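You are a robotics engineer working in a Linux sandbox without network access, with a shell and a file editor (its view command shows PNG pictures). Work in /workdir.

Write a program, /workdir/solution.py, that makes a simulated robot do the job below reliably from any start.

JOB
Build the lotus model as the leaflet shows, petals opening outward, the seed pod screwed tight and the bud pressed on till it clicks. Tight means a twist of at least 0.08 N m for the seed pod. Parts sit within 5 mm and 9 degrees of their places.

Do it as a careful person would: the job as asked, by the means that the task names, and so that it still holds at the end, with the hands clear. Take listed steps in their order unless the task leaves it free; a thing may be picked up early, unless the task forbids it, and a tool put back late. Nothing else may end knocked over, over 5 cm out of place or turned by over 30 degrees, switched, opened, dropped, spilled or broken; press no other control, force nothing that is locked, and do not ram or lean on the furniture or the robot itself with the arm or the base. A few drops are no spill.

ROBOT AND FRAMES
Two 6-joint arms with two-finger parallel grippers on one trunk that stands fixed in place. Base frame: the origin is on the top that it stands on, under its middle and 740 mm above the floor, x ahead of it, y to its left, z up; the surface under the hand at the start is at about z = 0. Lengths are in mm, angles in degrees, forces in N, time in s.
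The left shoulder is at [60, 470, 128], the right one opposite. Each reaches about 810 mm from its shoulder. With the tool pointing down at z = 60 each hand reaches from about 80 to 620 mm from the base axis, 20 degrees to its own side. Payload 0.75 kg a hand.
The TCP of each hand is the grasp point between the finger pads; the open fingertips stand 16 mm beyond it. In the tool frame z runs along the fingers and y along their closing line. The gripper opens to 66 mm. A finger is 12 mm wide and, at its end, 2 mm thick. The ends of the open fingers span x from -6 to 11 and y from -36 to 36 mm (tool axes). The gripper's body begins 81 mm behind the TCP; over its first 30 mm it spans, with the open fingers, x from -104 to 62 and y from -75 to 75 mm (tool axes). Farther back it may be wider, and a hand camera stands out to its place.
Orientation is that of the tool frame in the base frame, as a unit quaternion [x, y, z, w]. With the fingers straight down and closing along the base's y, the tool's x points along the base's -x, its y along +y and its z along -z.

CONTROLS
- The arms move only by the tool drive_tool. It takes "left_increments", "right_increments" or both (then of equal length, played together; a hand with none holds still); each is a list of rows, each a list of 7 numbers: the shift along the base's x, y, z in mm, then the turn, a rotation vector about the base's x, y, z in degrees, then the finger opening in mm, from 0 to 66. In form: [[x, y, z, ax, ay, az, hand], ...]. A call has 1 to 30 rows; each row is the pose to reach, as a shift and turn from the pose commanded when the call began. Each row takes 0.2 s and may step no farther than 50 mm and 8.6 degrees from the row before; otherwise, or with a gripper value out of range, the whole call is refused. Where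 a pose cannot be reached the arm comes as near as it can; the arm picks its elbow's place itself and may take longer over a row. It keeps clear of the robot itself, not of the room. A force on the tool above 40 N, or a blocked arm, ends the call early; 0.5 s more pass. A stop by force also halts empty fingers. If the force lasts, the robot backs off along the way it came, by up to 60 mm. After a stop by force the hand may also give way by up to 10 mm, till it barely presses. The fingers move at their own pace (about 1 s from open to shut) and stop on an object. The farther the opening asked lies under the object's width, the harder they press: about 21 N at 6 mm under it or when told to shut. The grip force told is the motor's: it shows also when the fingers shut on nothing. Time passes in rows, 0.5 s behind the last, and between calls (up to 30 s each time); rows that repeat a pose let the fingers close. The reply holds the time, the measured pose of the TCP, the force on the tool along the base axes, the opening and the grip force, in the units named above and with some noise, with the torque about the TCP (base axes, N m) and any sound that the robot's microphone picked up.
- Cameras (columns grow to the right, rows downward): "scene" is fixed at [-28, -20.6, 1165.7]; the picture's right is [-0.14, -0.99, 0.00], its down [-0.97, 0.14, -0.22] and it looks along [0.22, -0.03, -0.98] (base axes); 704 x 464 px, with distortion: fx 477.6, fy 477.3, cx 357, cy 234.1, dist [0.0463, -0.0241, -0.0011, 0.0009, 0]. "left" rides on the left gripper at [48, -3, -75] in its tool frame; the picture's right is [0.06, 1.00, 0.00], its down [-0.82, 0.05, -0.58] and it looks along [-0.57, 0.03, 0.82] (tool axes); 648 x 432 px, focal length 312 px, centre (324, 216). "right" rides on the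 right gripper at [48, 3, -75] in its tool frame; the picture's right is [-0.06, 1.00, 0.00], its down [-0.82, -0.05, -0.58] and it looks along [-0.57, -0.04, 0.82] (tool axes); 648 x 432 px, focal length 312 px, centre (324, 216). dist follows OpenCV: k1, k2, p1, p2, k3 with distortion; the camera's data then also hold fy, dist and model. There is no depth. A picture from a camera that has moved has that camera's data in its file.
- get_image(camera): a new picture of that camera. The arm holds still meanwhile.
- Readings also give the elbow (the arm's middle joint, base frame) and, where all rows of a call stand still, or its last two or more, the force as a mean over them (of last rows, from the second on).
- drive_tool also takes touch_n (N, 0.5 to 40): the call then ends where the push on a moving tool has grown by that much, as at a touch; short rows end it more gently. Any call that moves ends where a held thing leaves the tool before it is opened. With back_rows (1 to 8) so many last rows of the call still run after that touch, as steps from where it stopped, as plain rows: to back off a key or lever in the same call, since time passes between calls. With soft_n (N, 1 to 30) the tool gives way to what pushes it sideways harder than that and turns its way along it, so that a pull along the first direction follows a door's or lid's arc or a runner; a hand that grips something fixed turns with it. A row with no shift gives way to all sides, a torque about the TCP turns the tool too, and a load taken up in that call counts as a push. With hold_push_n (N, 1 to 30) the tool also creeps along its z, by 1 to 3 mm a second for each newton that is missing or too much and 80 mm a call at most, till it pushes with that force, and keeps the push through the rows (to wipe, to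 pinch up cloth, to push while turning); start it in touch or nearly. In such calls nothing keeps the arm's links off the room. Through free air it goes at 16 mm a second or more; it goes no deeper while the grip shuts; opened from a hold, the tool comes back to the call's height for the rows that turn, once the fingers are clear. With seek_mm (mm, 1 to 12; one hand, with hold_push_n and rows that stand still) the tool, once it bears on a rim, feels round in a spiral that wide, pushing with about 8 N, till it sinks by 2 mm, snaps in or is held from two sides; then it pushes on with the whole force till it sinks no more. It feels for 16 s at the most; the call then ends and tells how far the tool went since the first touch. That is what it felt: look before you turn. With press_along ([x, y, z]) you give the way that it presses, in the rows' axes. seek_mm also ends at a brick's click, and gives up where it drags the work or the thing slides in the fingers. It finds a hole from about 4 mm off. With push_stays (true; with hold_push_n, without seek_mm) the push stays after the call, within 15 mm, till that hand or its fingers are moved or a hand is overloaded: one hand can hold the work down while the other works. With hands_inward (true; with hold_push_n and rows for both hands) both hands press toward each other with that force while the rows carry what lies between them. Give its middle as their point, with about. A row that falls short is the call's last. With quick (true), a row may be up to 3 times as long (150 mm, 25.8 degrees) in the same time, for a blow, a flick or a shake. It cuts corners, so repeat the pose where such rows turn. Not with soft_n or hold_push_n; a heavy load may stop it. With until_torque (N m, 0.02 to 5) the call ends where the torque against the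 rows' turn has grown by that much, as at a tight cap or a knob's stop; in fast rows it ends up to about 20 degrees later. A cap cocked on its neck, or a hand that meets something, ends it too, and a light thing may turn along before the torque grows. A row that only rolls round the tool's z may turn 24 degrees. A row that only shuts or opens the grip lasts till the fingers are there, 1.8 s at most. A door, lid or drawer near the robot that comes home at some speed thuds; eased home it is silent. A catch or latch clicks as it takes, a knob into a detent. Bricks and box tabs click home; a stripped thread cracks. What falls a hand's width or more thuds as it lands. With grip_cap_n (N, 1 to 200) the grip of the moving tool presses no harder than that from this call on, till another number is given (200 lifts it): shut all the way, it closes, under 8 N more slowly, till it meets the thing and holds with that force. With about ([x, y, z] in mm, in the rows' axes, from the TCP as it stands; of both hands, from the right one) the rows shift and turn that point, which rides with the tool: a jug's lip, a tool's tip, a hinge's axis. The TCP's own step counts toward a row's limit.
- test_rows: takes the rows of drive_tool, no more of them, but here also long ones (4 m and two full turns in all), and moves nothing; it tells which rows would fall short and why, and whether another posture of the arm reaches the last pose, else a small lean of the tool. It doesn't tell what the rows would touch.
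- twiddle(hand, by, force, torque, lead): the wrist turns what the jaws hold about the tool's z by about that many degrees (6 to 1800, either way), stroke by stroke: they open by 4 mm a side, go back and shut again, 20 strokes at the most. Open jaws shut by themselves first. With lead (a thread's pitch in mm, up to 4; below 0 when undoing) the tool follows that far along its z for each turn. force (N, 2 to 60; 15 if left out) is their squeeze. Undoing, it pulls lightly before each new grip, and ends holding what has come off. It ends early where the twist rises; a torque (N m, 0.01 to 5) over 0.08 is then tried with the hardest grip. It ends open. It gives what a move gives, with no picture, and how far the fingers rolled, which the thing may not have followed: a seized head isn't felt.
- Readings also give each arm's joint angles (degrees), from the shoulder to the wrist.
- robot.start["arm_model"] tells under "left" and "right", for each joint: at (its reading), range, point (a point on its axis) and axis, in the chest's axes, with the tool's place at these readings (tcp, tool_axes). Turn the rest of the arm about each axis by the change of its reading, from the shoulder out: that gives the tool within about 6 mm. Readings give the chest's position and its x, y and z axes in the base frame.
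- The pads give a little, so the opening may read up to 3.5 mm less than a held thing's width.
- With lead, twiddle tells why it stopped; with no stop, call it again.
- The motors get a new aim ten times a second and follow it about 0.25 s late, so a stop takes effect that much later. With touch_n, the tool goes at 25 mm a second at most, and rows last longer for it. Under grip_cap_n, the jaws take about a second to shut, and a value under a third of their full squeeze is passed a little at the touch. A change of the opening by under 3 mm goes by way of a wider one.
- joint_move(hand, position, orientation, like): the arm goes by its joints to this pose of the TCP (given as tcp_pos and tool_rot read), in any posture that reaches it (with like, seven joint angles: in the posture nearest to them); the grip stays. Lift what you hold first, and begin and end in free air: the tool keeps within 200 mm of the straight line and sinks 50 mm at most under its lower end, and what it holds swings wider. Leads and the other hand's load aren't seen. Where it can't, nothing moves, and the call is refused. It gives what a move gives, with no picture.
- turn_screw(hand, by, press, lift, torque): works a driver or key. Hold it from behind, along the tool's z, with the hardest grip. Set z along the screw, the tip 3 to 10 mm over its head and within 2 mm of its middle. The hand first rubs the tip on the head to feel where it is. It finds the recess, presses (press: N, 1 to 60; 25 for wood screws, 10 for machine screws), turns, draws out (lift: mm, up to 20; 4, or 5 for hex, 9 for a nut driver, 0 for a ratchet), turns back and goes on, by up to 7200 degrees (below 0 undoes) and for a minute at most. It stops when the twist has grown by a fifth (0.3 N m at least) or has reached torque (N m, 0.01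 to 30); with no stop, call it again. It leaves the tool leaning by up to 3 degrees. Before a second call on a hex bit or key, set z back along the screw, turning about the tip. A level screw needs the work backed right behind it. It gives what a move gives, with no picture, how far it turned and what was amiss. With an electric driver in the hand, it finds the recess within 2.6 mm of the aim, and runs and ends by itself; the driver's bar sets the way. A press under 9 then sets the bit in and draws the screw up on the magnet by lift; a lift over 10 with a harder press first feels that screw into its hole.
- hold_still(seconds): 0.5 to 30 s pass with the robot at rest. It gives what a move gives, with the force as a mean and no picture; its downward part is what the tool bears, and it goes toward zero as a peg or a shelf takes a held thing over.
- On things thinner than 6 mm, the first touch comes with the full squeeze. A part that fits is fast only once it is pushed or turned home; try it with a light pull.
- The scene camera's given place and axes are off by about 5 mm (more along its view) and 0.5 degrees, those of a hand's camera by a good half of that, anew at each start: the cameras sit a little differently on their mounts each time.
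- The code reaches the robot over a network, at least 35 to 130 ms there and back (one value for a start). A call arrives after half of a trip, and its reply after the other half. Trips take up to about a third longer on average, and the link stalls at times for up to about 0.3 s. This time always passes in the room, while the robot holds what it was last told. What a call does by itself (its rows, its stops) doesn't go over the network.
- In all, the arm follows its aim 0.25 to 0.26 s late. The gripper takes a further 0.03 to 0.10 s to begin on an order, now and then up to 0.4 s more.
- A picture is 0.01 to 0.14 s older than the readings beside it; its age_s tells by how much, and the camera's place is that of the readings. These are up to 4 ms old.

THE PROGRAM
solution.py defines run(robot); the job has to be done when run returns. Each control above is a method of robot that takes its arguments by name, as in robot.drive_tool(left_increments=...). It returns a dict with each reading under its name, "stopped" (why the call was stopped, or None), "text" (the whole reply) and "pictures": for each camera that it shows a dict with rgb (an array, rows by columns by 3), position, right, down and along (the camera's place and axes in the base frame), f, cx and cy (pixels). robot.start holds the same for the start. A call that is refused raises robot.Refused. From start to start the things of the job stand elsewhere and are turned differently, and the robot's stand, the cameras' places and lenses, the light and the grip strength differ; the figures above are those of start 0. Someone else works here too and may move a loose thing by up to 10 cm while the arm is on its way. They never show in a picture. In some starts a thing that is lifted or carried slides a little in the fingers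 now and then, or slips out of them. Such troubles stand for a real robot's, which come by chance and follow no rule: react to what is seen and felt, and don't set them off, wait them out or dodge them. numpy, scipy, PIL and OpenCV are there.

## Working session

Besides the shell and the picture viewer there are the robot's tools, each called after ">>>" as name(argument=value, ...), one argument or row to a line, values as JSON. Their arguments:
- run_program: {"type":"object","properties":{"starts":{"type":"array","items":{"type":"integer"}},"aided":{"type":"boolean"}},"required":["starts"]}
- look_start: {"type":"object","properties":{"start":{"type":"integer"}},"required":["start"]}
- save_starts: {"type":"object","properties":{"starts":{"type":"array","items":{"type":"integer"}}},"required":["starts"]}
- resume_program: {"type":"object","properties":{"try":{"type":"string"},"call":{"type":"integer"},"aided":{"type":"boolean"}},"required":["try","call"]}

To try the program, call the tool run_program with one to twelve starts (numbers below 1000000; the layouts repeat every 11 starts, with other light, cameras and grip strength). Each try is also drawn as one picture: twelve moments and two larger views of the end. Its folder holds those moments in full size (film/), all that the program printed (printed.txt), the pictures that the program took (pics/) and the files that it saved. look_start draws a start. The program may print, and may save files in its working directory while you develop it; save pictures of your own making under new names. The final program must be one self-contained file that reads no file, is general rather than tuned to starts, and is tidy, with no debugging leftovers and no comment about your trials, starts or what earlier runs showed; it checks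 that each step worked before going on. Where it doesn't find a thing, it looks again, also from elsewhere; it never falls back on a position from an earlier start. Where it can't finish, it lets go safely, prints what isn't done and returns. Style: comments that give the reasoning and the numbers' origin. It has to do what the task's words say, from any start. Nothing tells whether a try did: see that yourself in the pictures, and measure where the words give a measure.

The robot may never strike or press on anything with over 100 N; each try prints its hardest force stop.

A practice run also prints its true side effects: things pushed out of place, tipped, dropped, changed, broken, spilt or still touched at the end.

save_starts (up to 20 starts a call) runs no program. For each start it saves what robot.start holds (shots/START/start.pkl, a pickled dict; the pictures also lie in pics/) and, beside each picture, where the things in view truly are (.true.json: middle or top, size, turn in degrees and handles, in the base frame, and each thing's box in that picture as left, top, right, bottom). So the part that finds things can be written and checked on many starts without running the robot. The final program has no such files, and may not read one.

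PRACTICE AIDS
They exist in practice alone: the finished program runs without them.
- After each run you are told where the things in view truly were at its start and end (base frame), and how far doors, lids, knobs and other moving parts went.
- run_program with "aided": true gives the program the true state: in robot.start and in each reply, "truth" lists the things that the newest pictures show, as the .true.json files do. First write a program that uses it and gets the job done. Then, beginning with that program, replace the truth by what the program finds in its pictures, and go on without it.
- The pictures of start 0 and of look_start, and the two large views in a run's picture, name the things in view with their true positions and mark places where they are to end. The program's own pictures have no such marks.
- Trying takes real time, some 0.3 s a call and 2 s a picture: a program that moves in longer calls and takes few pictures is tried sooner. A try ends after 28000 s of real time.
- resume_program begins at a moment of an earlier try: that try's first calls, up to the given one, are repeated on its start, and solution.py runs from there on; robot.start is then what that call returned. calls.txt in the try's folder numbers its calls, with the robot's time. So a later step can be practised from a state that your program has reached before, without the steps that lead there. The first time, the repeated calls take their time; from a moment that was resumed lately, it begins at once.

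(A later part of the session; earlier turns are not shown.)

```bash
cd /workdir; cat src/50_seeing.py src/55_finding.py
```

```text
# ---------------------------------------------------------------- colours and edges

def ramp(value, start, end):
    return np.clip((value - start) / (end - start), 0, 1)


def table_colour(views):
    """The table's colour to this camera.  It is the commonest greyish one, and serves as its white."""
    pixels = np.concatenate([view.rgb[5:130:5, ::5].reshape(-1, 3) for view in views]).astype(float)
    red, green, blue = np.log(pixels + 5).T
    greyish = (abs(red - green + 0.06) < 0.17) & (abs(blue - green) < 0.2) & (abs(pixels.max(1) - 142) < 98)
    return np.median(pixels[greyish], axis=0)


def view_white(view):
    """The table's colour in this picture: the exposure changes from one picture to the next."""
    if view.white is None:
        red, green, blue = np.log(view.rgb[::6, ::6].reshape(-1, 3) / view.arm.white + 0.05).T
        table = (abs(red - green) < 0.05) & (abs(blue - green) < 0.05) & (green > -0.7)
        level = np.percentile(green[table], 60) if table.sum() > 200 else 0.05
        view.white = (view.arm.white * (math.exp(level) - 0.05)).astype(np.float32)
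    return view.white


def colours(view, rgb, names):
    """How much these pixels look like each named colour, from 0 to 1.

    The measures are logarithms of ratios to the table's colour, which shade changes little.  Each ramp
    runs between what the table or the wood shows and what the parts show.
    """
    red, green, blue = np.moveaxis(np.log(rgb / view_white(view) + np.float32(0.05)), -1, 0)
    warm, cold = red - green, blue - green
    rules = {
        "petal": lambda: ramp(warm + cold + 0.3 * np.minimum(red, blue), 0.08, 0.17) * ramp(cold, -0.2, -0.1),
        "cream": lambda: ramp(blue, -0.1, 0.15) * ramp(warm, -0.03, 0.04),
        "green": lambda: ramp(warm + cold, -0.25, -0.5) * ramp(warm, 0.02, -0.1) * ramp(cold, -0.05, -0.2),
        "yellow": lambda: ramp(warm + cold, -0.2, -0.4) * ramp(warm, -0.1, -0.02) * ramp(cold, -0.35, -0.6),
        "blue": lambda: ramp(cold - warm, 0.08, 0.25),
        "wood": lambda: ramp(warm - cold, 0.15, 0.3) * ramp(abs(warm + cold + 0.1), 0.45, 0.25),
        "dark": lambda: ramp(green, -0.6, -0.8) * ramp(abs(warm - cold), 0.25, 0.15) * ramp(warm + cold, -0.4, -0.2)}
    return [rules[name]() for name in names]


PAINT = {"base": ["blue"], "leaf": ["green"], "stem": ["green"], "stalk": ["green"], "ring": ["yellow"],
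         "pod": ["yellow"], "bud": ["petal", "green", "yellow"], "large": ["petal"], "small": ["petal"],
         "left tray": ["wood"], "right tray": ["wood"], "leaflet": ["cream", "petal"]}


class Thing:
    """A part or a fixture.  Its pose is given in the frame of its holder: an arm, another part or none."""

    def __init__(self, kind, where, holder=None):
        self.kind, self.shape, self.pose, self.holder = kind, SHAPES[kind], where, holder
        self.support, self.seen = 0.0, 0

    @property
    def middle(self):
        return apply(self.place(), self.shape.centre)

    def place(self, view=None):
        """Its pose in the base frame, now or when the picture was taken."""
        return self.pose if self.holder is None else self.holder.place(view) @ self.pose

    def carriers(self):
        """Itself and whatever it moves with."""
        if isinstance(self.holder, Thing):
            return [self] + self.holder.carriers()
        return [self, self.holder] if self.holder else [self]

    def pass_to(self, holder):
        where = self.place()
        self.pose, self.holder = where if holder is None else inverse(holder.place()) @ where, holder


def blockers(view, things):
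    """Shapes, with their poses, that may hide something in this picture."""
    hands = [(fingers(round(opening)), view.tools[arm]) for arm, (_, opening) in view.hands.items()]
    return hands + [(thing.shape, thing.place(view)) for thing in things]


def unhidden(eye, points, shapes):
    shown = np.ones(len(points), bool)
    rays = unit(points - eye)
    for shape, where in shapes:
        middle = apply(where, shape.centre) - eye
        near = shown & (middle @ middle - np.maximum(rays @ middle, 0) ** 2 < shape.radius ** 2)
        if near.any():
            back = inverse(where)
            shown[near] = ~shape.hides(apply(back, eye), apply(back, points[near]))
    return shown


class Edges:
    """The likeliest edges in a picture near a thing's outline, three for each point of it."""

    def __init__(self, view, kind, where, shapes, reach):
        shape = SHAPES[kind]
        scale = view.f / norm(apply(where, shape.centre) - view.eye)
        points, across, sort = shape.outline(apply(inverse(where), view.eye), max(3.0 / scale, shape.radius / 28))
        points, across = apply(where, points), across @ where[:3, :3].T
        kept = view.frames(points)
        nearer = points + 2 * unit(view.eye - points)
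        margin = across * 2 / scale                # an edge right beside a blocker can't be told from the blocker's
        kept[kept] = unhidden(view.eye, np.vstack([(nearer + margin)[kept], (nearer - margin)[kept]]), shapes).reshape(2, -1).all(0)
        self.points, self.across, self.sort = points[kept], across[kept], sort[kept]
        self.count = int(kept.sum())
        if not self.count:
            return
        pixels = view.project(self.points)
        along = unit(view.project(self.points + 0.1 * np.cross(self.across, unit(self.points - view.eye))) - pixels)
        normal = along[:, ::-1] * [1, -1]
        self.scale = ((view.project(self.points + 0.1 * self.across) - pixels) * normal).sum(1) / 0.1
        normal *= np.sign(self.scale)[:, None]
        self.scale = np.abs(self.scale)
        self.reach = max(2.0, reach * float(np.median(self.scale)))
        step = max(0.5, self.reach / 12)
        steps = np.arange(-round(self.reach / step) - 6, round(self.reach / step) + 7) * step
        line = pixels[:, None] + steps[:, None] * normal[:, None]
        rgb = sum(view.sample(line + k * along[:, None]).astype(np.float32) for k in (-1, 0, 1)) / 3
        own = np.minimum(np.sum(colours(view, rgb, PAINT[kind]), axis=0), 1)
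        if kind in BLADES:                  # a petal fades to cream toward its tab
            pale = apply(inverse(where), self.points)[:, 2] < 26
            own[pale] = np.maximum(own[pale], colours(view, rgb[pale], ["cream"])[0])
        rgb /= view_white(view)
        shades = np.dstack([rgb.mean(2), rgb[..., 0] - rgb[..., 1], rgb[..., 2] - rgb[..., 1]])
        slope = (2 * (shades[:, 6:-4] - shades[:, 4:-6]) + 1.5 * (shades[:, 7:-3] - shades[:, 3:-7])) / (10 * step)
        steep = np.linalg.norm(slope, axis=2)
        before, here, after = steep[:, :-2], steep[:, 1:-1], steep[:, 2:]
        inside, outside = (own[:, :-12] + own[:, 2:-10]) / 2, (own[:, 10:-2] + own[:, 12:]) / 2
        # Off a contour the part's colour ends; into a hole it gets darker.
        fitting = np.choose(self.sort[:, None], [(0.1 + 0.9 * inside) * (1 - (0.8 if reach > 2 else 0.5) * outside), 0.1 + 0.4 * inside,
                                                 np.where(slope[:, 1:-1, 0] < 0, 1.0, 0.25)])
        weight = ((here > before) & (here >= after)) * fitting * here ** 2 / (here ** 2 + (0.02 / step) ** 2)
        offset = steps[6:-6] + step * 0.5 * (before - after) / np.minimum(before - 2 * here + after, -1e-6)
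        best = np.argsort(-weight, axis=1)[:, :3]
        self.weights, self.offsets = np.take_along_axis(weight, best, 1), np.take_along_axis(offset, best, 1)

    def nearest(self, moved, spread):
        """For an outline that has moved so far (px): where each point's edge lies, and how sure that is."""
        chance = self.weights * np.exp(-0.5 * ((self.offsets - moved[:, None]) / spread) ** 2)
        total = chance.sum(1)
        return (chance * self.offsets).sum(1) / (total + 1e-9), total / (total + 0.1)

    def borne_out(self, moved):
        """For each point of the contour and the holes, how well an edge meets it, from 0 to 1."""
        spread = np.maximum(0.45 + 0.1 * self.scale[:, None], 0.22 * self.reach)
        met = np.minimum(self.weights / 0.35, 1) * np.exp(-0.5 * ((self.offsets - moved[:, None]) / spread) ** 2)
        return met.max(1)[self.sort != 1]


COARSE, FINE = (9, 6, 4, 2.5, 1.5, 1), (2.5, 1.5, 1, 0.6)      # mm searched to each side, round by round


def fit(spreads, views, others, rounds=FINE, riders=(), loose=()):
    """Moves things till their outlines, and those of the `riders` on them, lie on the edges in the pictures.

    `spreads` gives, per thing, how far its pose may be off (x, y, z in mm, turns about them in degrees).
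    Each camera may be a little off too, those in `loose` by more.  Sets each thing's `support`, the share
    of its contour that the pictures bear out, and `seen`, the count of contour points in view.
    """
    things = list(spreads)
    drawn, size = things + [rider for rider in riders if rider not in things], 6 * len(things)
    firsts = [thing.pose for thing in things]
    prior = 1 / np.concatenate([spreads[thing] for thing in things]
                               + [[2.0 if view in loose else 0.25] * 3 for view in views]) ** 2
    shifts = np.zeros((len(views), 3))
    for reach in rounds:
        found = []
        for k, view in enumerate(views):
            for thing in drawn:
                stands = view.arm not in thing.carriers()           # else it keeps its place before this camera
                shapes = blockers(view, [other for other in dict.fromkeys([*others, *drawn]) if other is not thing])
                edges = Edges(view, thing.kind, shifted(thing.place(view), stands * shifts[k]), shapes, reach)
                if not edges.count:
                    continue
                effect = np.zeros((edges.count, len(prior)))
                effect[:, size + 3 * k:size + 3 * k + 3] = stands * edges.across
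                for i, mover in enumerate(things):
                    if mover in thing.carriers():
                        axes = mover.holder.place(view)[:3, :3] if mover.holder else np.eye(3)
                        lever = edges.points - mover.place(view)[:3, 3]
                        effect[:, 6 * i:6 * i + 6] = np.c_[edges.across @ axes, np.cross(lever, edges.across) @ axes * RAD]
                found.append((thing, edges, effect * edges.scale[:, None]))
        so_far = np.concatenate([twist_between(first, thing.pose) for first, thing in zip(firsts, things)] + [shifts.ravel()])
        step = np.zeros(len(prior))
        for narrowing in (0.6, 0.45, 0.35, 0.28):
            normal, target = np.diag(prior), -prior * so_far
            for _, edges, effect in found:
                spread = edges.reach * narrowing
                offset, sure = edges.nearest(effect @ step, spread)
                weighted = effect.T * sure / (0.5 + spread ** 2) / max(1, reach)       # far edges err together
                normal, target = normal + weighted @ effect, target + weighted @ offset
            step = np.linalg.solve(normal, target)
        for i, thing in enumerate(things):
            thing.pose = nudged(thing.pose, step[6 * i:6 * i + 6])
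        shifts += step[size:].reshape(-1, 3)
    for thing in drawn:
        borne = np.concatenate([edges.borne_out(effect @ step) for owner, edges, effect in found if owner is thing] + [[]])
        thing.seen, thing.support = len(borne), float(borne.sum() / max(len(borne), 40))
    DEBUG_FIT(things, views, normal, shifts)


def best_views(views, thing, others, count):
    """The pictures that show the most of a thing."""
    def worth(view):
        points = apply(thing.place(view), thing.shape.probes)
        points = points[view.frames(points)]
        if len(points) < 3:
            return 0
        points += (view.eye - points) * 0.01
        return unhidden(view.eye, points, blockers(view, [other for other in others if other is not thing])).sum() ** 2 / norm(points.mean(0) - view.eye) ** 1.5
    worths = np.array([worth(view) for view in views])
    return [views[k] for k in np.argsort(-worths)[:count] if worths[k] > 0.12 * worths.max()]


# ---------------------------------------------------------------- finding things

CELL = 4.0
VOTERS = ("petal", "green", "yellow", "blue", "wood")
# Tilts about its own y in which a part comes to rest: standing, lying or upside down.
RESTS = {"base": (0,), "leaf": (0, 48, 159), "stem": (0, 72, 146), "stalk": (0, 90), "ring": (0, 30, 60, 180),
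         "pod": (0, 73, 180), "bud": (0, 65, 90), "large": (42, 22, 60, 0), "small": (67, 48, 86, 0),
         "left tray": (0,), "right tray": (0,)}
YAWS = {"base": range(0, 360, 10), "left tray": (0,), "right tray": (0,)}


class Votes:
    """For each cell of a box, the share of the pictures that show each colour in its direction."""

    def __init__(self, views, low, high, known):
        self.low = np.array(low, float)
        size = np.ceil((high - self.low) / CELL).astype(int) + 1
        sums = np.zeros((size[2], size[1], size[0], len(VOTERS) + 1), np.float32)
        for view in views:
            *shares, dark = colours(view, cv2.pyrDown(view.rgb), VOTERS + ("dark",))
            clear = (1 - dark) * self.uncovered(view, known)
            layers = np.dstack([share * clear for share in shares] + [clear]).astype(np.float32)
            lens = np.array([[view.f / 2, 0, view.centre[0] / 2], [0, view.f / 2, view.centre[1] / 2], [0, 0, 1]])
            lens = lens @ view.camera[:3, :3].T
            for k in range(size[2]):
                flat_map = lens @ np.c_[X * CELL, Y * CELL, self.low + Z * k * CELL - view.eye]
                ahead = np.add.outer(flat_map[2, 1] * np.arange(size[1]), flat_map[2, 0] * np.arange(size[0])) + flat_map[2, 2]
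                near = ((ahead > 40) * (250 / np.maximum(ahead, 200)) ** 2).astype(np.float32)      # near pictures count more
                sums[k] += near[..., None] * cv2.warpPerspective(layers, flat_map, (size[0], size[1]),
                                                                 flags=cv2.INTER_LINEAR | cv2.WARP_INVERSE_MAP)
        self.shares = (sums[..., :-1] / (sums[..., -1:] + 0.3)).transpose(3, 2, 1, 0)

    @staticmethod
    def uncovered(view, known):
        """Where the picture, at half its size, shows neither the fingers nor a part already found."""
        mask = np.ones(((view.rgb.shape[0] + 1) // 2, (view.rgb.shape[1] + 1) // 2), np.uint8)
        for shape, where in blockers(view, [thing for thing in known if "tray" not in thing.kind]):
            corners = apply(where, shape.corners)
            corners = corners[((corners - view.eye) @ view.camera[:3, 2]).min(1) > 5]
            for quad in np.clip(view.project(corners) / 2, -9999, 9999).round().astype(np.int32):
                cv2.fillConvexPoly(mask, quad, 0)
        return cv2.erode(mask, np.ones((3, 3), np.uint8))

    def of(self, kind):
        return np.minimum(sum(self.shares[VOTERS.index(name)] for name in PAINT[kind]), 1)

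    def cells(self, points):
        return tuple(np.clip(np.rint((points[..., k] - self.low[k]) / CELL).astype(int), 0, self.shares.shape[k + 1] - 1)
                     for k in range(3))

    def erase(self, thing):
        """Takes back the votes that a part accounts for: its own cells and the blur above and below them."""
        mask = np.zeros(self.shares.shape[1:], bool)
        mask[self.cells(apply(thing.pose, thing.shape.skin(3)[0]))] = True
        mask = ndimage.maximum_filter(mask, (3, 3, 11))
        for name in PAINT[thing.kind]:
            self.shares[VOTERS.index(name)][mask] = 0


@functools.lru_cache(None)
def stencils(kind, tilt):
    """For a part resting at this tilt, at each yaw: its pose, points on it and points round it, about its middle."""
    shape, rot = SHAPES[kind], spin(Y * tilt)
    points, normals = shape.skin(max(3.0, shape.radius / 12))
    on = (points - shape.centre) @ rot.T
    lift = -on[:, 2].min() * Z
    ways = np.array([flat(angle) for angle in range(0, 360, 12)])
    around = on[(on @ ways.T).argmax(0)] + 9 * ways
    on = on[(normals @ rot[2] > -0.2) & (~shape.hides(rot[2] * 900, points + 2 * rot[2]) | (kind == "stalk"))]
    on = on[np.linspace(0, len(on) - 1, 60).astype(int)]
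    yaws = YAWS.get(kind, (0,) if tilt in (0, 180) and kind not in BLADES else range(0, 360, 15))
    turns = [spin(Z * yaw) for yaw in yaws]
    return (np.array([pose(lift - turn @ rot @ shape.centre, turn @ rot) for turn in turns]),
            np.array([on @ turn.T + lift for turn in turns]), np.array([around @ turn.T + lift for turn in turns]))


def guesses(votes, kind, spot):
    """For each way to rest, the poses near a spot in which the part best fills its colour's votes, with scores."""
    share, wide, chosen = votes.of(kind), min(SHAPES[kind].radius / 2.5, 28), []
    for tilt in RESTS[kind]:
        frames, on, around = stencils(kind, tilt)
        places = np.tile(np.r_[spot[:2], 4], (len(frames), 1))
        for step in (wide, wide, wide / 2.2, wide / 5):
            tried = places[:, None] + [(x * step, y * step, z) for x in (-1, 0, 1) for y in (-1, 0, 1) for z in (-4, 4)]
            tried[..., 2] = np.clip(tried[..., 2], 0, 26)
            values = (share[votes.cells(tried[:, :, None] + on[:, None])].mean(2)
                      - 0.7 * share[votes.cells(tried[:, :, None] + around[:, None])].mean(2))
            places, scores = tried[np.arange(len(frames)), values.argmax(1)], values.max(1)
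        opposite = np.where(frames[:, :2, 1] @ frames[scores.argmax(), :2, 1] < -0.5, scores, -1)
        for k in {scores.argmax(), opposite.argmax() if opposite.max() > 0 else scores.argmax()}:
            chosen.append((scores[k] + 0.04 * (tilt == RESTS[kind][0]), kind, shifted(frames[k], places[k])))
    return sorted(chosen, key=lambda guess: -guess[0])[:6]


def credit(thing):
    """How far to believe a fitted pose: its support, less for sinking into the table."""
    return thing.support - 0.03 * max(0, -3 - apply(thing.pose, thing.shape.corners)[..., 2].min())


def contest(options, views, known):
    """Fits rival poses round by round, each time dropping the worse ones; returns the winner."""
    widest = (20, 14) if "tray" in options[0].kind else ()
    for rounds, count, kept in ((widest + COARSE[:2], 3, 7), (COARSE[2:4], 4, 3), (FINE, 7, 1)):
        shown = best_views(views, options[0], known, count)
        for thing in options:
            level = thing.kind == "base" or "tray" in thing.kind
            fit({thing: [15, 15, 3, 1, 1, 15] if level else [10, 10, 6, 12, 12, 20]}, shown, known, rounds)
        options = sorted(options, key=lambda thing: -credit(thing))[:kept]
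        DEBUG('    options', *['%s %.2f' % (thing.kind, credit(thing)) for thing in options])
        options = [thing for thing in options if credit(thing) >= credit(options[0]) - 0.2]
    return options[0]


def identify(votes, kinds, spot, views, known):
    """The part that the pictures best bear out at a spot, or None."""
    options = sorted((guess for kind in kinds for guess in guesses(votes, kind, spot)), key=lambda guess: -guess[0])
    if options[0][0] < 0.25:
        return None
    best = contest([Thing(kind, where) for score, kind, where in options if score > 0.6 * options[0][0]], views, known)
    best = settle_doubts(best, views, known)
    return best if credit(best) > 0.42 else None


def settle_doubts(thing, views, known):
    """Tries the poses that only details tell from this one: the base's ends, the stem's slots, a petal's faces."""
    changes = {"base": [turned(Z, 180)], "stem": [turned(Z, 20), turned(Z, 40)],
               "stalk": [pose(Z * -8), pose(Z * 8)]}.get(thing.kind, [])
    if "tray" in thing.kind and thing.support < 0.55:
        changes = [pose(flat(angle) * 24) for angle in range(0, 360, 60)]
    if thing.kind in BLADES:
        spine = BLADES[thing.kind].spine
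        along, middle = unit(spine[-1] - spine[10]), spine[50] * 0.4 + (spine[0] + spine[-1]) * 0.3
        changes = [pose(middle) @ turned(along, 180) @ pose(-middle)]
        if thing.support < 0.75:
            changes += [pose(along * 10), pose(along * -10), pose(middle) @ turned(np.cross(along, Y), 180) @ pose(-middle)]
    return contest([thing] + [Thing(thing.kind, thing.pose @ change) for change in changes], views, known) if changes else thing


def search(wanted, views, known, low, high):
    """Looks within a box for the wanted kinds (a list, with repeats); returns the things found."""
    votes, wanted, found = Votes(views, low, high, known), list(wanted), []
    for colour in ("wood", "blue", "green", "yellow", "petal"):
        kinds = lambda: {kind for kind in wanted if PAINT[kind][0] == colour}
        if not kinds():
            continue
        blur = min(SHAPES[kind].radius if kind != "stalk" else 10 for kind in kinds()) / 3.5 / CELL
        tall = 8 if colour != "green" else None
        strength = ndimage.gaussian_filter(votes.shares[VOTERS.index(colour)][..., :tall], (blur, blur, 1.5))
        heat = strength.max(2)
        peaks = np.argwhere((heat == ndimage.maximum_filter(heat, 2 * round(2 * blur) + 3)) & (heat > 0.25))
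        for cell in sorted(peaks, key=lambda cell: -heat[tuple(cell)])[:len(wanted) + 8]:
            spot = votes.low + np.r_[cell, strength[tuple(cell)].argmax()] * CELL
            if kinds() and votes.shares[VOTERS.index(colour)][votes.cells(spot)] > 0.1:
                DEBUG('  spot', colour, spot, heat[tuple(cell)])
                thing = identify(votes, kinds(), spot, views, known + found)
                if thing and not any(other.kind == thing.kind and norm(other.middle - thing.middle) < 15 for other in known + found):
                    found.append(thing)
                    wanted.remove(thing.kind)
                    votes.erase(thing)
    return found


def find_leaflet(points, views):
    """Most of the raised features lie on the leaflet's print, which leans back by 30 degrees."""
    points = points[points[:, 2] > 35]
    best = np.zeros(0, bool)
    for yaw in np.arange(-30, 30, 0.5):
        depth = points @ flat(yaw) - points[:, 2] * math.tan(30 * RAD)
        on = abs(depth - np.median(depth)) < 3
        if on.sum() > best.sum():
            best, turn, foot = on, yaw, np.median(depth)
    if best.sum() < 40:
        raise Failed("the leaflet was not found")
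    side = np.percentile(points[best] @ flat(turn + 90), [1, 99]).mean()
    leaflet = Thing("leaflet", turned(Z, turn) @ pose((foot, side, 0)))
    fit({leaflet: [1, 15, 1, 0.2, 0.2, 0.5]}, best_views(views, leaflet, [], 8), [], (16, 12) + COARSE[:4])
    return leaflet
```

```bash
cd /workdir; cat src/60_room.py src/80_job.py
```

```text
# ---------------------------------------------------------------- keeping clear

def beads(start, end, radius, count):
    return [(*point, radius) for point in np.linspace(start, end, count)]


@functools.lru_cache(None)
def hand_balls(opening):
    """Balls (x, y, z, radius) in the tool frame that fill the fingers and the hand's body."""
    balls = []
    for z in (15, 12, 8, 3, -3, -11, -21, -34, -50, -66):
        low, high, pad, thick = finger_cut(z)
        radius = max(1.2, 0.55 * thick)
        for side in (-1, 1):
            y = side * (opening / 2 + pad + thick / 2)
            balls += beads((low + 0.8 * radius, y, z), (high - 0.8 * radius, y, z), radius, 4 if z > 10 else 3)
    for x in (-17, 13):                                              # the rail that the fingers run on
        balls += beads((x, -60, -98), (x, 60, -98), 22, 5)
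    for z in (-102, -132):                                           # the motor, on the side away from the camera
        balls += beads((-86, 0, z), (-40, 0, z), 26, 3)
    balls += [(50, 0, -80, 16), (42, 0, -104, 20)]                   # the camera
    balls += beads((0, 0, -135), (0, 0, -200), 38, 3)
    return np.array(balls, float)


def arm_balls(arm, joints):
    """Balls along the upper arm and forearm, for joint angles of shape (n, 6)."""
    _, axes, points = chain(arm.shoulder, joints + arm.offsets)
    shoulder, elbow, wrist = points[:, 1], points[:, 2], points[:, 4]
    ahead = np.cross(axes[:, 1], unit(elbow - shoulder))
    bend = elbow - CRANK * unit(ahead + unit(elbow - shoulder) * CRANK / UPPER)
    upper = np.linspace(shoulder, bend, 7, axis=1)[:, 2:]
    lower = np.linspace(elbow, wrist, 8, axis=1)
    return np.concatenate([upper, lower], 1), np.r_[[42] * 4, 48, 52, 45, 42, 42, 40, 40, 40, 42]


@functools.lru_cache(None)
def part_balls(kind):
    points = SHAPES[kind].skin(6.0)[0]
    return np.c_[points[::max(1, len(points) // 90)], np.full(len(points), 1.5)[::max(1, len(points) // 90)]]


def posed(tools, balls):
    """The balls' centres for each of the poses."""
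    return np.einsum("nij,mj->nmi", tools[:, :3, :3], balls[:, :3]) + tools[:, None, :3, 3]


def gaps_to(shape, where, centres, radii, care):
    """How far each ball stays from a shape, up to `care`."""
    local = apply(inverse(where), centres)
    gaps = np.linalg.norm(np.maximum(abs(local - shape.centre) - shape.half, 0), axis=-1) - radii
    near = gaps < care
    gaps[near] = shape.tree.query(local[near], distance_upper_bound=care + 55)[0] - np.broadcast_to(radii, near.shape)[near]
    return np.minimum(gaps, care)


class Room:
    """Everything that the arms must keep clear of, and ways round it."""
    CARE = 22.0                     # clearances beyond this are all the same
    GRAZE = 2.5                     # the fingertips may graze what a petal lies on: its rim is only 3 to 11 mm up

    def __init__(self, link):
        self.link, self.arms = link, link.arms
        self.things = [Thing("pole", pose())] + [Thing("foot", pose(arm.shoulder * [1, 1, 0] - 4 * X)) for arm in self.arms]
        self.table, self.right_wall, self.back_wall = 0.0, -640.0, 700.0
        self.chance = np.random.default_rng(0)

    def gaps(self, centres, radii, skip=()):
        """The least clearance of each set of balls from the table, the walls and the things that no hand holds."""
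        gaps = np.min([centres[..., 2] - self.table + self.GRAZE, centres[..., 1] - self.right_wall, self.back_wall - centres[..., 0]], axis=0)
        least = np.minimum((gaps - radii).min(1), self.CARE)
        low, high = (centres - radii[:, None]).min(1), (centres + radii[:, None]).max(1)
        for thing in self.things:
            if thing not in skip and isinstance(thing.carriers()[-1], Thing):
                where = shifted(thing.place(), -Z * self.GRAZE * ("tray" in thing.kind))
                middle, half = apply(where, thing.shape.centre), abs(where[:3, :3]) @ thing.shape.half + self.CARE
                near = np.all((low < middle + half) & (high > middle - half), axis=1) & (least > -2)
                if near.any():
                    least[near] = np.minimum(least[near], gaps_to(thing.shape, where, centres[near], radii, self.CARE).min(1))
        return least

    def body(self, arm, joints, opening, load=None):
        """Centres and radii of the balls of the hand, its load (kind and pose in the tool frame) and the arm."""
        balls = hand_balls(round(opening))
        if load:
            held = part_balls(load[0])
            balls = np.vstack([np.c_[apply(load[1], held[:, :3]), held[:, 3]], balls])
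        links, radii = arm_balls(arm, joints)
        return np.concatenate([posed(arm.tool_at(joints), balls), links], 1), np.r_[balls[:, 3], radii]

    def load(self, arm):
        return next(((thing.kind, thing.pose) for thing in self.things if thing.holder is arm), None)

    def clearance(self, arm, joints, opening, load=None, skip=(), other=None):
        """The clearance at each of these joint angles; from the `other` arm too, as it now stands."""
        centres, radii = self.body(arm, np.reshape(joints, (-1, 6)), opening, load)
        least = self.gaps(centres, radii, skip)
        # The hand can fold back against its own upper arm, whose five balls come thirteenth from last.
        apart = np.linalg.norm(centres[:, -40:-13, None] - centres[:, None, -13:-8], axis=3) - radii[-40:-13, None] - radii[-13:-8]
        least = np.minimum(least, apart.min((1, 2)))
        if other:
            theirs, sizes = self.body(other, other.joints[None], other.opening, self.load(other))
            if np.linalg.norm(centres[:, ::4, None] - theirs[0, ::4], axis=3).min() < 220:
                least = np.minimum(least, [(cdist(own, theirs[0]) - radii[:, None] - sizes).min() for own in centres])
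        return least

    def partner(self, arm):
        return self.arms[1 - self.arms.index(arm)]

    def route(self, arm, goal, start=None):
        """Joint angles by way of which the arm gets to the goal with room to spare (a lazy roadmap)."""
        start = arm.joints if start is None else start
        state = (max(arm.opening, arm.gap), self.load(arm), (), self.partner(arm))
        nodes = [start, goal]
        ends = self.clearance(arm, nodes, *state)
        for joints, way in itertools.product(nodes[:2], (Z * 45, Z * 110, Z * 190, Z * 70 - flat(start[0]) * 70, Z * 70 - flat(goal[0]) * 70)):
            nodes.append(arm.joints_for(shifted(arm.tool_at(joints), way), joints))
        nodes += [np.r_[a[0], lean, bend, b[3], 80, b[5]] for a in nodes[:2] for b in nodes[:2] for lean, bend in ((-15, 90), (-35, 120))]
        for spare in (16, 16, 10, 6):
            nodes[2:] = [node for node in nodes[2:] if within_range(node) and node[4] > WRIST_BENT]
            points = np.array(nodes)
            points = points[np.r_[True, True, self.clearance(arm, points[2:], *state) > spare]]
            costs = np.linalg.norm((points[:, None] - points) * [1, 1, 1, 0.5, 0.6, 0.4], axis=2) + 8
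            checked = set()
            for _ in range(60):
                lengths, before = dijkstra(costs, indices=1, return_predecessors=True)
                if not np.isfinite(lengths[0]):
                    break
                order = [0]
                while order[-1] != 1:
                    order.append(before[order[-1]])
                for i, j in zip(order, order[1:]):
                    if (i, j) not in checked:
                        along = np.linspace(points[i], points[j], 3 + int(costs[i, j] / 2))
                        tcps = arm.tool_at(np.vstack([along, start, goal]))[:, :3, 3]
                        # At its ends the way may be as tight as they are, and widens from there.
                        allowed = np.minimum(spare, (ends - 0.7 + 0.12 * cdist(tcps[:-2], tcps[-2:])).min(1))
                        if np.any(self.clearance(arm, along, *state) < allowed):
                            costs[i, j] = costs[j, i] = 0
                            break
                        checked.add((i, j))
                else:
                    return list(points[order[1:]])
            share = self.chance.random((25, 1))
            nodes += list(start * share + goal * (1 - share) + [0, -15, 0, 0, 0, 0] + self.chance.normal(size=(25, 6)) * [15, 18, 22, 30, 25, 40])
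        raise Failed("no free way for the %s arm" % arm.name)

    def travel(self, arm, goal, then=(), rest=0):
        """Goes to these joint angles, slowing at each corner, and on along `then` at half speed."""
        corners, rows = [arm.joints] + self.route(arm, goal), []
        for start, end in zip(corners, corners[1:]):
            if abs(end - start).max() > 0.05:
                rows += arm.paced([end], start=start)
        if len(then):
            rows += arm.paced(then, 0.4, goal)
        aims = arm.aims_along(rows or [goal])
        if self.link.drive({arm: aims + aims[-1:] * rest})["stopped"]:
            raise Failed("the %s arm was stopped on its way" % arm.name)

    def postures(self, arm, tools, opening, load=None, skip=(), margin=1.5):
        """For each tool pose: the joint angles, and a cost for strain and tight room that is infinite if it can't be."""
        solved = [arm.joints_for(tool) for tool in tools]
        able = np.array([within_range(joints) and joints[4] > WRIST_BENT for joints in solved], bool)
        costs = np.full(len(tools), np.inf)
        if able.any():
            joints = np.array([joints for joints, ok in zip(solved, able) if ok])
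            room = self.clearance(arm, joints, opening, load, skip)
            strain = (3 * ramp(joints[:, 2], 50, 24) ** 2 + 2 * ramp(joints[:, 2], 145, 172) + 2 * ramp(joints[:, 4], 35, WRIST_BENT)
                      + 2 * ramp(joints[:, 4], 108, 121) + 2 * ramp(abs(joints[:, [3, 5]]).max(1), 145, 168))
            costs[able] = np.where(room > margin, strain + 4 * ramp(room, margin + 6, margin) ** 2, np.inf)
        return solved, costs

    def way_out(self, arm, joints, opening, length, load=None, skip=(), ways=None):
        """A clear straight move away from these joint angles, back along the fingers or upward; or None."""
        tool = arm.tool_at(joints)
        inward = unit((arm.shoulder - tool[:3, 3]) * [1, 1, 0])
        for way in ways or (-tool[:3, 2], Z, unit(Z - tool[:3, 2] + 0.5 * inward)):
            path = arm.line(joints, shifted(tool, way * length), step=7)
            if path and min(step[4] for step in path) > WRIST_BENT - 4 and self.clearance(arm, path, opening, load, skip).min() > 1:
                return path
        return None


# ---------------------------------------------------------------- the job

LOOSE_PARTS = ["ring", "pod", "bud"] + ["large", "small"] * 6
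# Each part's joint: what carries it, its seats in that part's frame, and how far it goes in.
JOINTS = {"leaf": ("base", [pose((*HOLES["leaf"], BASE_TOP - 22))], 22),
          "stem": ("base", [pose((*HOLES["stem"], BASE_TOP - 22)) @ turned(Z, 60 * k) for k in range(6)], 22),
          "ring": ("stem", [pose(Z * HUB_TOP)], POST_TOP - HUB_TOP + 9),
          "pod": ("stem", [pose(Z * POST_TOP)], STUD_TOP - POST_TOP + 3),
          "large": ("stem", [slot @ pose(Z * -12) for slot in SLOTS["large"]], 12),
          "small": ("stem", [slot @ pose(Z * -12) for slot in SLOTS["small"]], 12),
          "stalk": ("base", [pose((*HOLES["stalk"], BASE_TOP - 22))], 22),
          "bud": ("stalk", [pose(Z * STALK_SHOULDER)], STALK_TOP - STALK_SHOULDER)}


class Builder:
    def __init__(self, robot):
        self.link = Link(robot)
        self.arms, self.room = self.link.arms, Room(self.link)
        self.things = self.room.things

    def the(self, kind):
        return next((thing for thing in self.things if thing.kind == kind), None)

    def take_stock(self):
        views = survey(self.link)
        points = calibrate(self.arms, views)
        for arm in self.arms:
            arm.white = table_colour([view for view in views if view.arm is arm])
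        self.things.append(find_leaflet(points, views))
        self.things += search(["left tray", "right tray", "base", "leaf", "stem", "stalk"], views, self.things, (0, -680, 0), (660, 680, 150))
        self.things += search(LOOSE_PARTS, views, self.things, (0, -680, 0), (660, 680, 80))
        trays = np.array([thing.pose[:3, 3] for thing in self.things if "tray" in thing.kind])
        self.room.table = trays[:, 2].mean()
        self.room.right_wall, self.room.back_wall = trays[:, 1].min() - 405, trays[:, 0].mean() + 400
        DEBUG('stock', *['%s %s %.2f' % (t.kind, t.middle.round().astype(int).tolist(), t.support) for t in self.things[3:]])

    def park(self, arm):
        home = arm.joints_for(mirrored(arm, *HOME))
        if abs(arm.joints - home)[:3].max() > 8:
            self.room.travel(arm, home)

    def seats(self, kind):
        """The free seats for a kind of part, in its carrier's frame; a round part may be turned as it comes."""
        carrier, seats, _ = JOINTS[kind]
        taken = [thing.pose[:3, 3] for thing in self.things if thing.kind == kind and thing.holder is self.the(carrier)]
        seats = [seat for seat in seats if all(norm(seat[:2, 3] - at[:2]) > 6 for at in taken)]
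        if kind in NECKS and kind != "stem":
            seats = [seat @ turned(Z, yaw) for seat in seats for yaw in range(0, 360, 15)]
        return seats

    def fittings(self, arm, kind, held, width):
        """The seats that this arm can fill with the part held so, as (cost, seat), easiest first."""
        seats, carrier, depth = self.seats(kind), self.the(JOINTS[kind][0]).place(), JOINTS[kind][2]
        tools = [carrier @ seat @ inverse(held) for seat in seats]
        costs = self.room.postures(arm, tools, width + 5, margin=1.0)[1]
        for k in np.flatnonzero(np.isfinite(costs)):
            costs[k] += self.room.postures(arm, [shifted(tools[k], Z * (depth + 12))], width, (kind, held))[1][0] / 2
        return [(costs[k], seats[k]) for k in np.argsort(costs) if np.isfinite(costs[k])]

    def picks(self, arm, thing):
        """The grasps by which this arm can pick the part up, as (cost, grasp), easiest first."""
        found = []
        for opening, group in itertools.groupby(sorted(grasps(thing.kind), key=lambda g: g.opening), lambda g: g.opening):
            group = list(group)
            costs = self.room.postures(arm, [thing.place() @ grasp.tool for grasp in group], opening, skip=[thing], margin=0.8)[1]
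            found += [(cost + grasp.cost, grasp) for cost, grasp in zip(costs, group) if np.isfinite(cost)]
        return sorted(found, key=lambda option: option[0])

    def direct(self, thing):
        """The easiest way to pick a part up and fit it with the same grasp: (cost, arm, grasp), or None."""
        best = None
        for arm in self.arms:
            known = {}
            for cost, grasp in self.picks(arm, thing):
                if best and cost > best[0]:
                    break
                if thing.kind in BLADES and grasp.tool[1, 1] < 0:
                    continue
                key = grasp.name if thing.kind != "stem" else grasp
                if key not in known:
                    known[key] = self.fittings(arm, thing.kind, inverse(grasp.tool), grasp.width)
                if known[key] and (not best or cost + known[key][0][0] < best[0]):
                    joints = arm.joints_for(thing.place() @ grasp.tool)
                    if self.room.way_out(arm, joints, grasp.opening, 50):
                        best = (cost + known[key][0][0], arm, grasp)
        return best

    def pick(self, arm, thing, grasp):
        room = self.room
        self.park(room.partner(arm))
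        arm.gap = max(grasp.opening, 50)
        room.travel(arm, room.way_out(arm, arm.joints_for(thing.place() @ grasp.tool), grasp.opening, 50)[-1], rest=2)
        view, before = self.link.look(arm), thing.pose
        fit({thing: [4, 4, 1.5, 3, 3, 4]}, [view], self.things, COARSE[2:] + (0.6,))
        DEBUG('pick look', thing.kind, grasp.name, moved=twist_between(before, thing.pose), support=thing.support, doubt=thing.doubt)
        DEBUG_VIEW('pick ' + thing.kind, view, [thing], self.things)
        if thing.support < 0.4:
            raise Failed("the %s is not where it was" % thing.kind)
        goal = thing.place() @ grasp.tool
        path = room.way_out(arm, arm.joints_for(goal), grasp.opening, 28)
        arm.gap = grasp.opening
        arm.follow(path[::-1], 0.4)
        arm.settle(goal @ pose(inverse(goal)[:3, :3] @ (arm.tool_at(path[0]) - goal)[:3, 3]), slack=(1.2, 1.2, 2.5, 1.5))
        arm.slide_to(goal, 0.2)
        ok = arm.settle(goal, (3, 0, 12), slack=(0.7, 0.7, 0.9, 1.5), tries=4)
        arm.grip(0)
        DEBUG('gripped', ok, twist_between(goal, arm.tool), opening=arm.opening, width=grasp.width)
        thing.pass_to(arm)
        arm.slide_to(shifted(arm.tool, Z * 40), 0.3, rest=2)
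        view, before = self.link.look(arm), thing.pose
        fit({thing: [2, 2, 2, 5, 8, 5]}, [view], self.things, COARSE[1:] + (0.6,))
        DEBUG('in hand', moved=twist_between(before, thing.pose), support=thing.support, opening=arm.opening, doubt=thing.doubt)
        DEBUG_VIEW('held ' + thing.kind, view, [thing], self.things)
```

```bash
cd /workdir; cat exp/e7.py dev.py build.py exp/dry.py
```

```text
def insert_probe(b, arm, thing):
    room, link = b.room, b.link; kind = thing.kind
    carrier = b.the(JOINTS[kind][0]); depth = JOINTS[kind][2]; base = b.the('base')
    opts = b.fittings(arm, kind, thing.pose, arm.opening)
    if not opts: raise Failed('no seat')
    seat = opts[0][1]; views = []
    goal = lambda up: shifted(carrier.place() @ seat, Z * up) @ inverse(thing.pose)
    tip = thing.pose[:3, 3]
    for up in (depth + 22, depth + 4):
        if not views: room.travel(arm, arm.joints_for(goal(up)), rest=2)
        else:
            arm.slide_to(goal(up), 0.2); n = _REC.n; ok = arm.settle(goal(up), tip, (0.5, 0.5, 1, 1)); DEBUG('  settle', ok, _REC.n - n)
        views.append(link.look(arm)); a, c = thing.pose, carrier.place()
        top = carrier.carriers()[-1]
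        fit({thing: [1, 1, 1, 2, 2, 2], carrier: [2, 2, 0.7, 0.3, 0.3, 2]}, views, b.things, COARSE[2:] + (0.6,))
        DEBUG('  hover', up, held=twist_between(a, thing.pose), sup=thing.support, car=twist_between(c, carrier.place()), csup=carrier.support)
        DEBUG_VIEW('hover ' + kind, views[-1], [thing, carrier], b.things)
    n = _REC.n; ok = arm.settle(goal(depth + 2.5), thing.pose[:3, 3], (0.3, 0.3, 0.8, 1)); DEBUG('  settle', ok, _REC.n - n)
    def state(tag):
        e = twist_between(carrier.place() @ seat, thing.place()); DEBUG('    ' + tag, e[:3] @ (carrier.place() @ seat)[:3, :3], e[3:].round(1), 'F', arm.force, 'pull', arm.pull(), 'op', arm.opening); return e
    state('start'); stall = 0; z = depth + 2.5
    for k in range(14):
        z -= 3
        aims = arm.aims_along([arm.joints_for(goal(z))], gain=12.0); r = link.drive({arm: [(arm.aim + aims[0]) / 2, aims[0]]}, free=False)
        e = state('z %.0f' % z)
        if e[2] - z > (9 if kind in BLADES else 5 if kind == 'pod' else 16) or r['stopped']: break
    v = link.look(arm); a = thing.pose; fit({thing: [2, 2, 2, 5, 5, 5], carrier: [1, 1, 0.5, 0.3, 0.3, 1]}, [v], b.things, COARSE[2:] + (0.6,))
    DEBUG('  pressed', held=twist_between(a, thing.pose), sup=thing.support); DEBUG_VIEW('pressed ' + kind, v, [thing, carrier], b.things); state('seen')
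    if kind == 'pod' and angle_between(arm.tool[:3, 2], -Z) < 5:
        r = link.call('twiddle', hand=arm.name, by=1800, force=15, torque=0.12, lead=1.0); arm.forget_aim(); DEBUG('twiddle', r['text'][-700:]); state('twiddled')
    thing.pass_to(carrier); w = arm.opening if kind != 'pod' else 32
    arm.forget_aim(); link.drive({arm: [arm.aim]}); arm.grip(w + 8)
    path = room.way_out(arm, arm.joints, arm.opening, 45) or arm.line(arm.joints, arm.tool @ pose(Z * -45)); arm.follow(path, 0.3, rest=2)
    v = link.look(arm); fit({thing: [2, 2, 3, 5, 5, 5], carrier: [1, 1, 0.5, 0.3, 0.3, 1]}, [v], b.things, COARSE[1:] + (0.6,))
    DEBUG_VIEW('left ' + kind, v, [thing, carrier], b.things); state('left sup %.2f' % thing.support)

def run(robot):
    robot = Recorder(robot); b = Builder(robot); b.take_stock(); checkpoint('stock', b)
    for kind in ['leaf', 'stem', 'ring', 'pod'] + ['large'] * 3 + ['small'] * 2 + ['stalk', 'bud']:
        if JOINTS[kind][0] != 'base' and b.the(JOINTS[kind][0]).holder is None: continue
        plans = [(b.direct(t), t) for t in b.things if t.kind == kind and t.holder is None and not hasattr(t, 'bad')]
        plans = [p for p in plans if p[0]]
        if not plans: DEBUG('NO PLAN', kind); continue
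        (cost, arm, grasp), thing = min(plans, key=lambda p: p[0][0]); DEBUG('=====', kind, arm.name, cost)
        try:
            b.pick(arm, thing, grasp); insert_probe(b, arm, thing)
        except Exception:
            _tb.print_exc(file=_sys.stdout); thing.bad = 1
            if thing.holder is arm: return
        checkpoint('after_%s%d' % (kind, robot.n), b)
    for arm in b.arms: b.park(arm)

# ======================= development only
import pickle as _pk, time as _time, os as _os, traceback as _tb
np.set_printoptions(precision=2, suppress=True, linewidth=170)
_REC = None
def DEBUG(tag, *a, **k):
    t = '%4d %5.0f' % (_REC.n, _REC.t) if _REC else ''
    print(t, tag, *[np.round(x, 2) if isinstance(x, (float, np.floating)) else x for x in a], *['%s=%s' % (n, np.round(v, 2) if isinstance(v, (float, np.floating)) else v) for n, v in k.items()], flush=True)
class Recorder:
    def __init__(s, robot):
        global _REC
        s._r = robot; s.start = robot.start; s.Refused = robot.Refused; s.n = 0; s.t = robot.start.get('time', 0); _REC = s
        s._f = open('rec.pkl', 'wb'); _pk.dump(robot.start, s._f); s.truth = robot.start.get('truth'); s.seen = set(robot.start)
    def __getattr__(s, name):
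        def f(**kw):
            r = getattr(s._r, name)(**kw); s.n += 1; s.t = r.get('time', s.t); s.truth = r.get('truth', s.truth)
            o = {k: v for k, v in r.items() if k != 'text'}
            if 'pictures' in o: o['pictures'] = {c: dict(p, rgb=cv2.imencode('.png', p['rgb'], [cv2.IMWRITE_PNG_COMPRESSION, 1])[1]) for c, p in o['pictures'].items()}
            _pk.dump((name, kw, o), s._f); s._f.flush()
            extra = {k: v for k, v in r.items() if k not in s.seen and k not in ('taken', 'truth', 'pictures') and 'allow a turn' not in k and 'mean force' not in k and 'so far' not in k}
            if extra or r['stopped']: DEBUG('   reply', name, r['stopped'], extra)
            return r
        return f
def checkpoint(name, obj):
    _publish()
    link = obj.link if hasattr(obj, 'link') else obj; r = link.robot; link.robot = None
    _pk.dump((_REC.n, obj), open(name + '.ck', 'wb')); link.robot = r; DEBUG('checkpoint', name)
class _U(_pk.Unpickler):
    def find_class(s, m, n): return globals()[n] if n in globals() and isinstance(globals()[n], type) else super().find_class(m, n)
def restore(path, robot=None):
    n, obj = _U(open(path, 'rb')).load(); link = obj.link if hasattr(obj, 'link') else obj; link.robot = robot
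    if robot is not None: robot.n = n
    return obj
import sys as _sys, types as _types
def _publish():
    m = _sys.modules.setdefault('S', _types.ModuleType('S'))
    for k, v in list(globals().items()):
        if isinstance(v, type) and v.__module__ in (__name__, 'S'): v.__module__ = 'S'; setattr(m, k, v)

def records(run):
    f = open('/workdir/runs/%s/rec.pkl' % run, 'rb'); start = _pk.load(f)
    def gen():
        while True:
            try: name, kw, r = _pk.load(f)
            except EOFError: return
            yield name, kw, r
    return start, gen()
def unpack(r):
    if 'pictures' in r: r = dict(r, pictures={c: dict(p, rgb=cv2.imdecode(p['rgb'], 1)) for c, p in r['pictures'].items()})
    return r
class Replay:
    class Refused(Exception): pass
    def __init__(s, run): s.start, s.g = records(run); s.n = 0
    def __getattr__(s, name):
        def f(**kw):
            n, k, r = next(s.g); s.n += 1
            assert n == name, (s.n, n, name)
            return unpack(r)
        return f
def all_views(run, link, first=0, skip=0):
    """views of a recorded run with the calibration of link; dict call number -> View"""
    start, g = records(run); out = {}
    for a in link.arms: a.read(start)
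    for n, (name, kw, r) in enumerate(g, first + 1):
        if 'left_tcp_pos' in r:
            for a in link.arms: a.read(r)
        if name == 'get_image' and kw['camera'] != 'scene' and n > skip:
            a = link.arms[HANDS.index(kw['camera'])]; out[n] = View(a, unpack(r)['pictures'][a.name]); out[n].truth = r.get('truth')
    return out

class Fake:
    """replays the first n calls of a run, then moves ideally and repeats the last picture"""
    class Refused(Exception): pass
    def __init__(s, run, n): s.rp = Replay(run); s.start = s.rp.start; s.left = n; s.last = s.start; s.pic = dict(s.start['pictures'])
    def __getattr__(s, name):
        def f(**kw):
            if s.left > 0:
                s.left -= 1; r = getattr(s.rp, name)(**kw)
                if 'left_tcp_pos' in r: s.last = r
                return r
            if name == 'get_image': return dict(stopped=None, pictures=s.pic)
            r = dict(s.last); r['stopped'] = None
            for h in HANDS:
                rows = kw.get(h + '_increments')
                if rows:
                    sh = np.array([60, 470 if h == 'left' else -470, 128.]); j = np.array(r[h + '_joint angles'])[READ_SLOTS] * READ_SIGNS[h]; T0 = chain(sh, j)[0]; prev = T0
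                    for row in rows:
                        T = nudged(T0, np.array(row[:6])); d = twist_between(prev, T); prev = T
                        assert norm(d[:3]) <= 50 and norm(d[3:]) <= 8.6, d
                        j = unchain(sh, T, j)
                    q = np.zeros(7); q[READ_SLOTS] = j * READ_SIGNS[h]
                    r.update({h + '_joint angles': list(q), h + '_tcp_pos': list(T[:3, 3]), h + '_tool_rot': list(Rotation.from_matrix(T[:3, :3]).as_quat()), h + '_opening': rows[-1][6]})
                    r['time'] += 0.2 * len(rows) + 0.5
            s.last = r; return r
        return f

_LAST = {}
def DEBUG_FIT(things, views, normal, shifts):
    _LAST['shifts'] = shifts
    c = np.linalg.inv(normal)
    for i, t in enumerate(things): t.doubt = np.sqrt(np.diag(c))[6 * i:6 * i + 6]
def DEBUG_VIEW(tag, view, things, others=()):
    if _REC is None: return
    im = cv2.resize(view.rgb, None, fx=2, fy=2, interpolation=cv2.INTER_CUBIC)
    for th in things:
        T = th.place(view); p, a, k = th.shape.outline(apply(inverse(T), view.eye), 1.5); P = apply(T, p)
        ok = view.frames(P); ok[ok] = unhidden(view.eye, (P + 2 * unit(view.eye - P))[ok], blockers(view, [o for o in others if o is not th]))
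        for q, kk in zip(view.project(P[ok]) * 2 + .5, k[ok]): im[int(q[1] + .5):int(q[1] + 2.5), int(q[0] + .5):int(q[0] + 2.5)] = [(255, 0, 0), (0, 0, 255), (0, 255, 255)][kk]
    _os.makedirs('dv', exist_ok=True); cv2.imwrite('dv/%04d_%s.jpg' % (_REC.n, tag.replace(' ', '_')), im[..., ::-1], [cv2.IMWRITE_JPEG_QUALITY, 88])
def CHECKPOINT(name, obj):
    if _REC: checkpoint(name, obj)
import sys, glob, re
src=''.join(open(f).read() for f in sorted(glob.glob('/workdir/src/*.py')))
arg=sys.argv[1] if len(sys.argv)>1 else None
if arg=='final':
    src=re.sub(r'(?m)^\s*(DEBUG\w*|CHECKPOINT)\(.*\n','',src)
    open('/workdir/solution.py','w').write(src.rstrip()+'\n')
else:
    dev=src+open('/workdir/dev.py').read()
    open('/workdir/exp/S.py','w').write(dev)
    if arg: open('/workdir/solution.py','w').write(dev+open(arg).read())
import runpy,sys,os
os.makedirs('/tmp/dry',exist_ok=True); os.chdir('/tmp/dry')
g=runpy.run_path('/workdir/solution.py'); g['run'](g['Fake'](sys.argv[1],int(sys.argv[2])))
```

```bash
cd /workdir; export OMP_NUM_THREADS=1 OPENBLAS_NUM_THREADS=1; python3 build.py exp/e7.py; time timeout 400 python3 exp/dry.py 009_start11 62 2>&1 | grep -v "options\|  spot" | tail -40
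```

```text
    raise Failed("the %s is not where it was" % thing.kind)
S.Failed: the stem is not where it was
  68   113 checkpoint after_stem68
  68   113 ===== stalk right 0.0
  71   119 pick look stalk round 0 moved=[ 0.4  -0.06  0.01 -0.28  0.12 -0.05] support=0.67 doubt=[3.18 0.87 1.48 0.43 1.4  3.99]
  76   124 gripped True [0.3  0.13 0.52 0.13 0.01 0.03] opening=0.0 width=9.8
  78   126 in hand moved=[ 1.29 -0.38  0.19  0.77  0.66 -0.26] support=0.59 opening=0.0 doubt=[1.07 0.4  1.88 0.59 2.03 4.99]
  80   129   hover 44 held=[0. 0. 0. 0. 0. 0.] sup=0.0 car=[ 0.9  -0.02  0.01  0.    0.01 -0.02] csup=0.04
  89   138   settle False 8
  90   138   hover 26 held=[0. 0. 0. 0. 0. 0.] sup=0.0 car=[ 0.68  0.18  0.02 -0.   -0.    0.02] csup=0.07
  98   145   settle False 8
  98   145     start [-0.3  -0.41 24.27] [ 0.  -0.  -0.1] F [-4.9 -6.4 -2.7] pull [-0.06  0.88 -0.13  0.02  0.08  0.06] op 0.0
  99   146     z 22 [-1.15 -0.35 19.07] [-0.1  0.1  0.1] F [-4.9 -6.4 -2.7] pull [-0.06  0.88 -0.12  0.02  0.08  0.06] op 0.0
 100   147     z 18 [-0.04 -1.5  16.06] [-0.2 -0.  -0.1] F [-4.9 -6.4 -2.7] pull [-0.06  0.87 -0.11  0.02  0.08  0.06] op 0.0
 101   148     z 16 [-2.13  0.59 13.07] [-0.1  0.1  0.3] F [-4.9 -6.4 -2.7] pull [-0.06  0.87 -0.1   0.02  0.07  0.06] op 0.0
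 102   149     z 12 [-0.06 -1.53 10.07] [-0.2 -0.  -0.1] F [-4.9 -6.4 -2.7] pull [-0.06  0.87 -0.1   0.02  0.07  0.06] op 0.0
 103   150     z 10 [-2.14  0.56  7.08] [-0.1  0.1  0.3] F [-4.9 -6.4 -2.7] pull [-0.06  0.86 -0.09  0.02  0.07  0.06] op 0.0
 104   151     z 6 [-0.08 -1.56  4.08] [-0.2 -0.  -0.1] F [-4.9 -6.4 -2.7] pull [-0.06  0.86 -0.09  0.02  0.07  0.06] op 0.0
 105   152     z 4 [-2.16  0.52  1.09] [-0.1  0.1  0.3] F [-4.9 -6.4 -2.7] pull [-0.06  0.85 -0.08  0.02  0.06  0.06] op 0.0
 106   152     z 0 [-0.09 -1.6  -1.91] [-0.2 -0.  -0.1] F [-4.9 -6.4 -2.7] pull [-0.06  0.85 -0.08  0.02  0.06  0.06] op 0.0
 107   153     z -2 [-2.17  0.49 -4.9 ] [-0.1  0.1  0.3] F [-4.9 -6.4 -2.7] pull [-0.06  0.85 -0.07  0.02  0.06  0.06] op 0.0
 108   154     z -6 [-0.11 -1.63 -7.9 ] [-0.2 -0.  -0.1] F [-4.9 -6.4 -2.7] pull [-0.06  0.85 -0.06  0.02  0.06  0.06] op 0.0
 109   155     z -8 [ -2.18   0.45 -10.89] [-0.1  0.1  0.3] F [-4.9 -6.4 -2.7] pull [-0.06  0.84 -0.06  0.02  0.06  0.06] op 0.0
 110   156     z -12 [ -0.13  -1.66 -13.89] [-0.2 -0.  -0.1] F [-4.9 -6.4 -2.7] pull [-0.06  0.84 -0.05  0.02  0.06  0.06] op 0.0
 111   157     z -14 [ -2.2    0.42 -16.87] [-0.1  0.1  0.3] F [-4.9 -6.4 -2.7] pull [-0.06  0.84 -0.05  0.02  0.05  0.06] op 0.0
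 112   158     z -18 [ -0.14  -1.69 -19.87] [-0.2 -0.  -0.1] F [-4.9 -6.4 -2.7] pull [-0.06  0.83 -0.04  0.02  0.05  0.05] op 0.0
 113   158   pressed held=[0. 0. 0. 0. 0. 0.] sup=0.0
 113   158     seen [ -0.41  -1.49 -19.87] [-0.2 -0.   0. ] F [-4.9 -6.4 -2.7] pull [-0.06  0.83 -0.04  0.02  0.05  0.05] op 0.0
 117   162     left sup 0.00 [ -0.41  -1.49 -19.87] [-0.2 -0.   0. ] F [-4.9 -6.4 -2.7] pull [-0.    0.2  -0.3   0.01  0.12  0.  ] op 8.0
 117   162 checkpoint after_stalk117
 117   162 ===== bud right 5.04
 119   165 pick look bud round 75 moved=[ 1.14  0.9   0.07 -1.37  0.22 -1.55] support=0.09 doubt=[1.34 1.38 1.46 1.76 2.91 2.21]
Traceback (most recent call last):
  File "/workdir/solution.py", line 1702, in run
    b.pick(arm, thing, grasp); insert_probe(b, arm, thing)
    ~~~~~~^^^^^^^^^^^^^^^^^^^
  File "/workdir/solution.py", line 1530, in pick
    raise Failed("the %s is not where it was" % thing.kind)
S.Failed: the bud is not where it was
 119   165 checkpoint after_bud119
real	0m30.196s
user	0m29.162s
sys	0m0.773s
```

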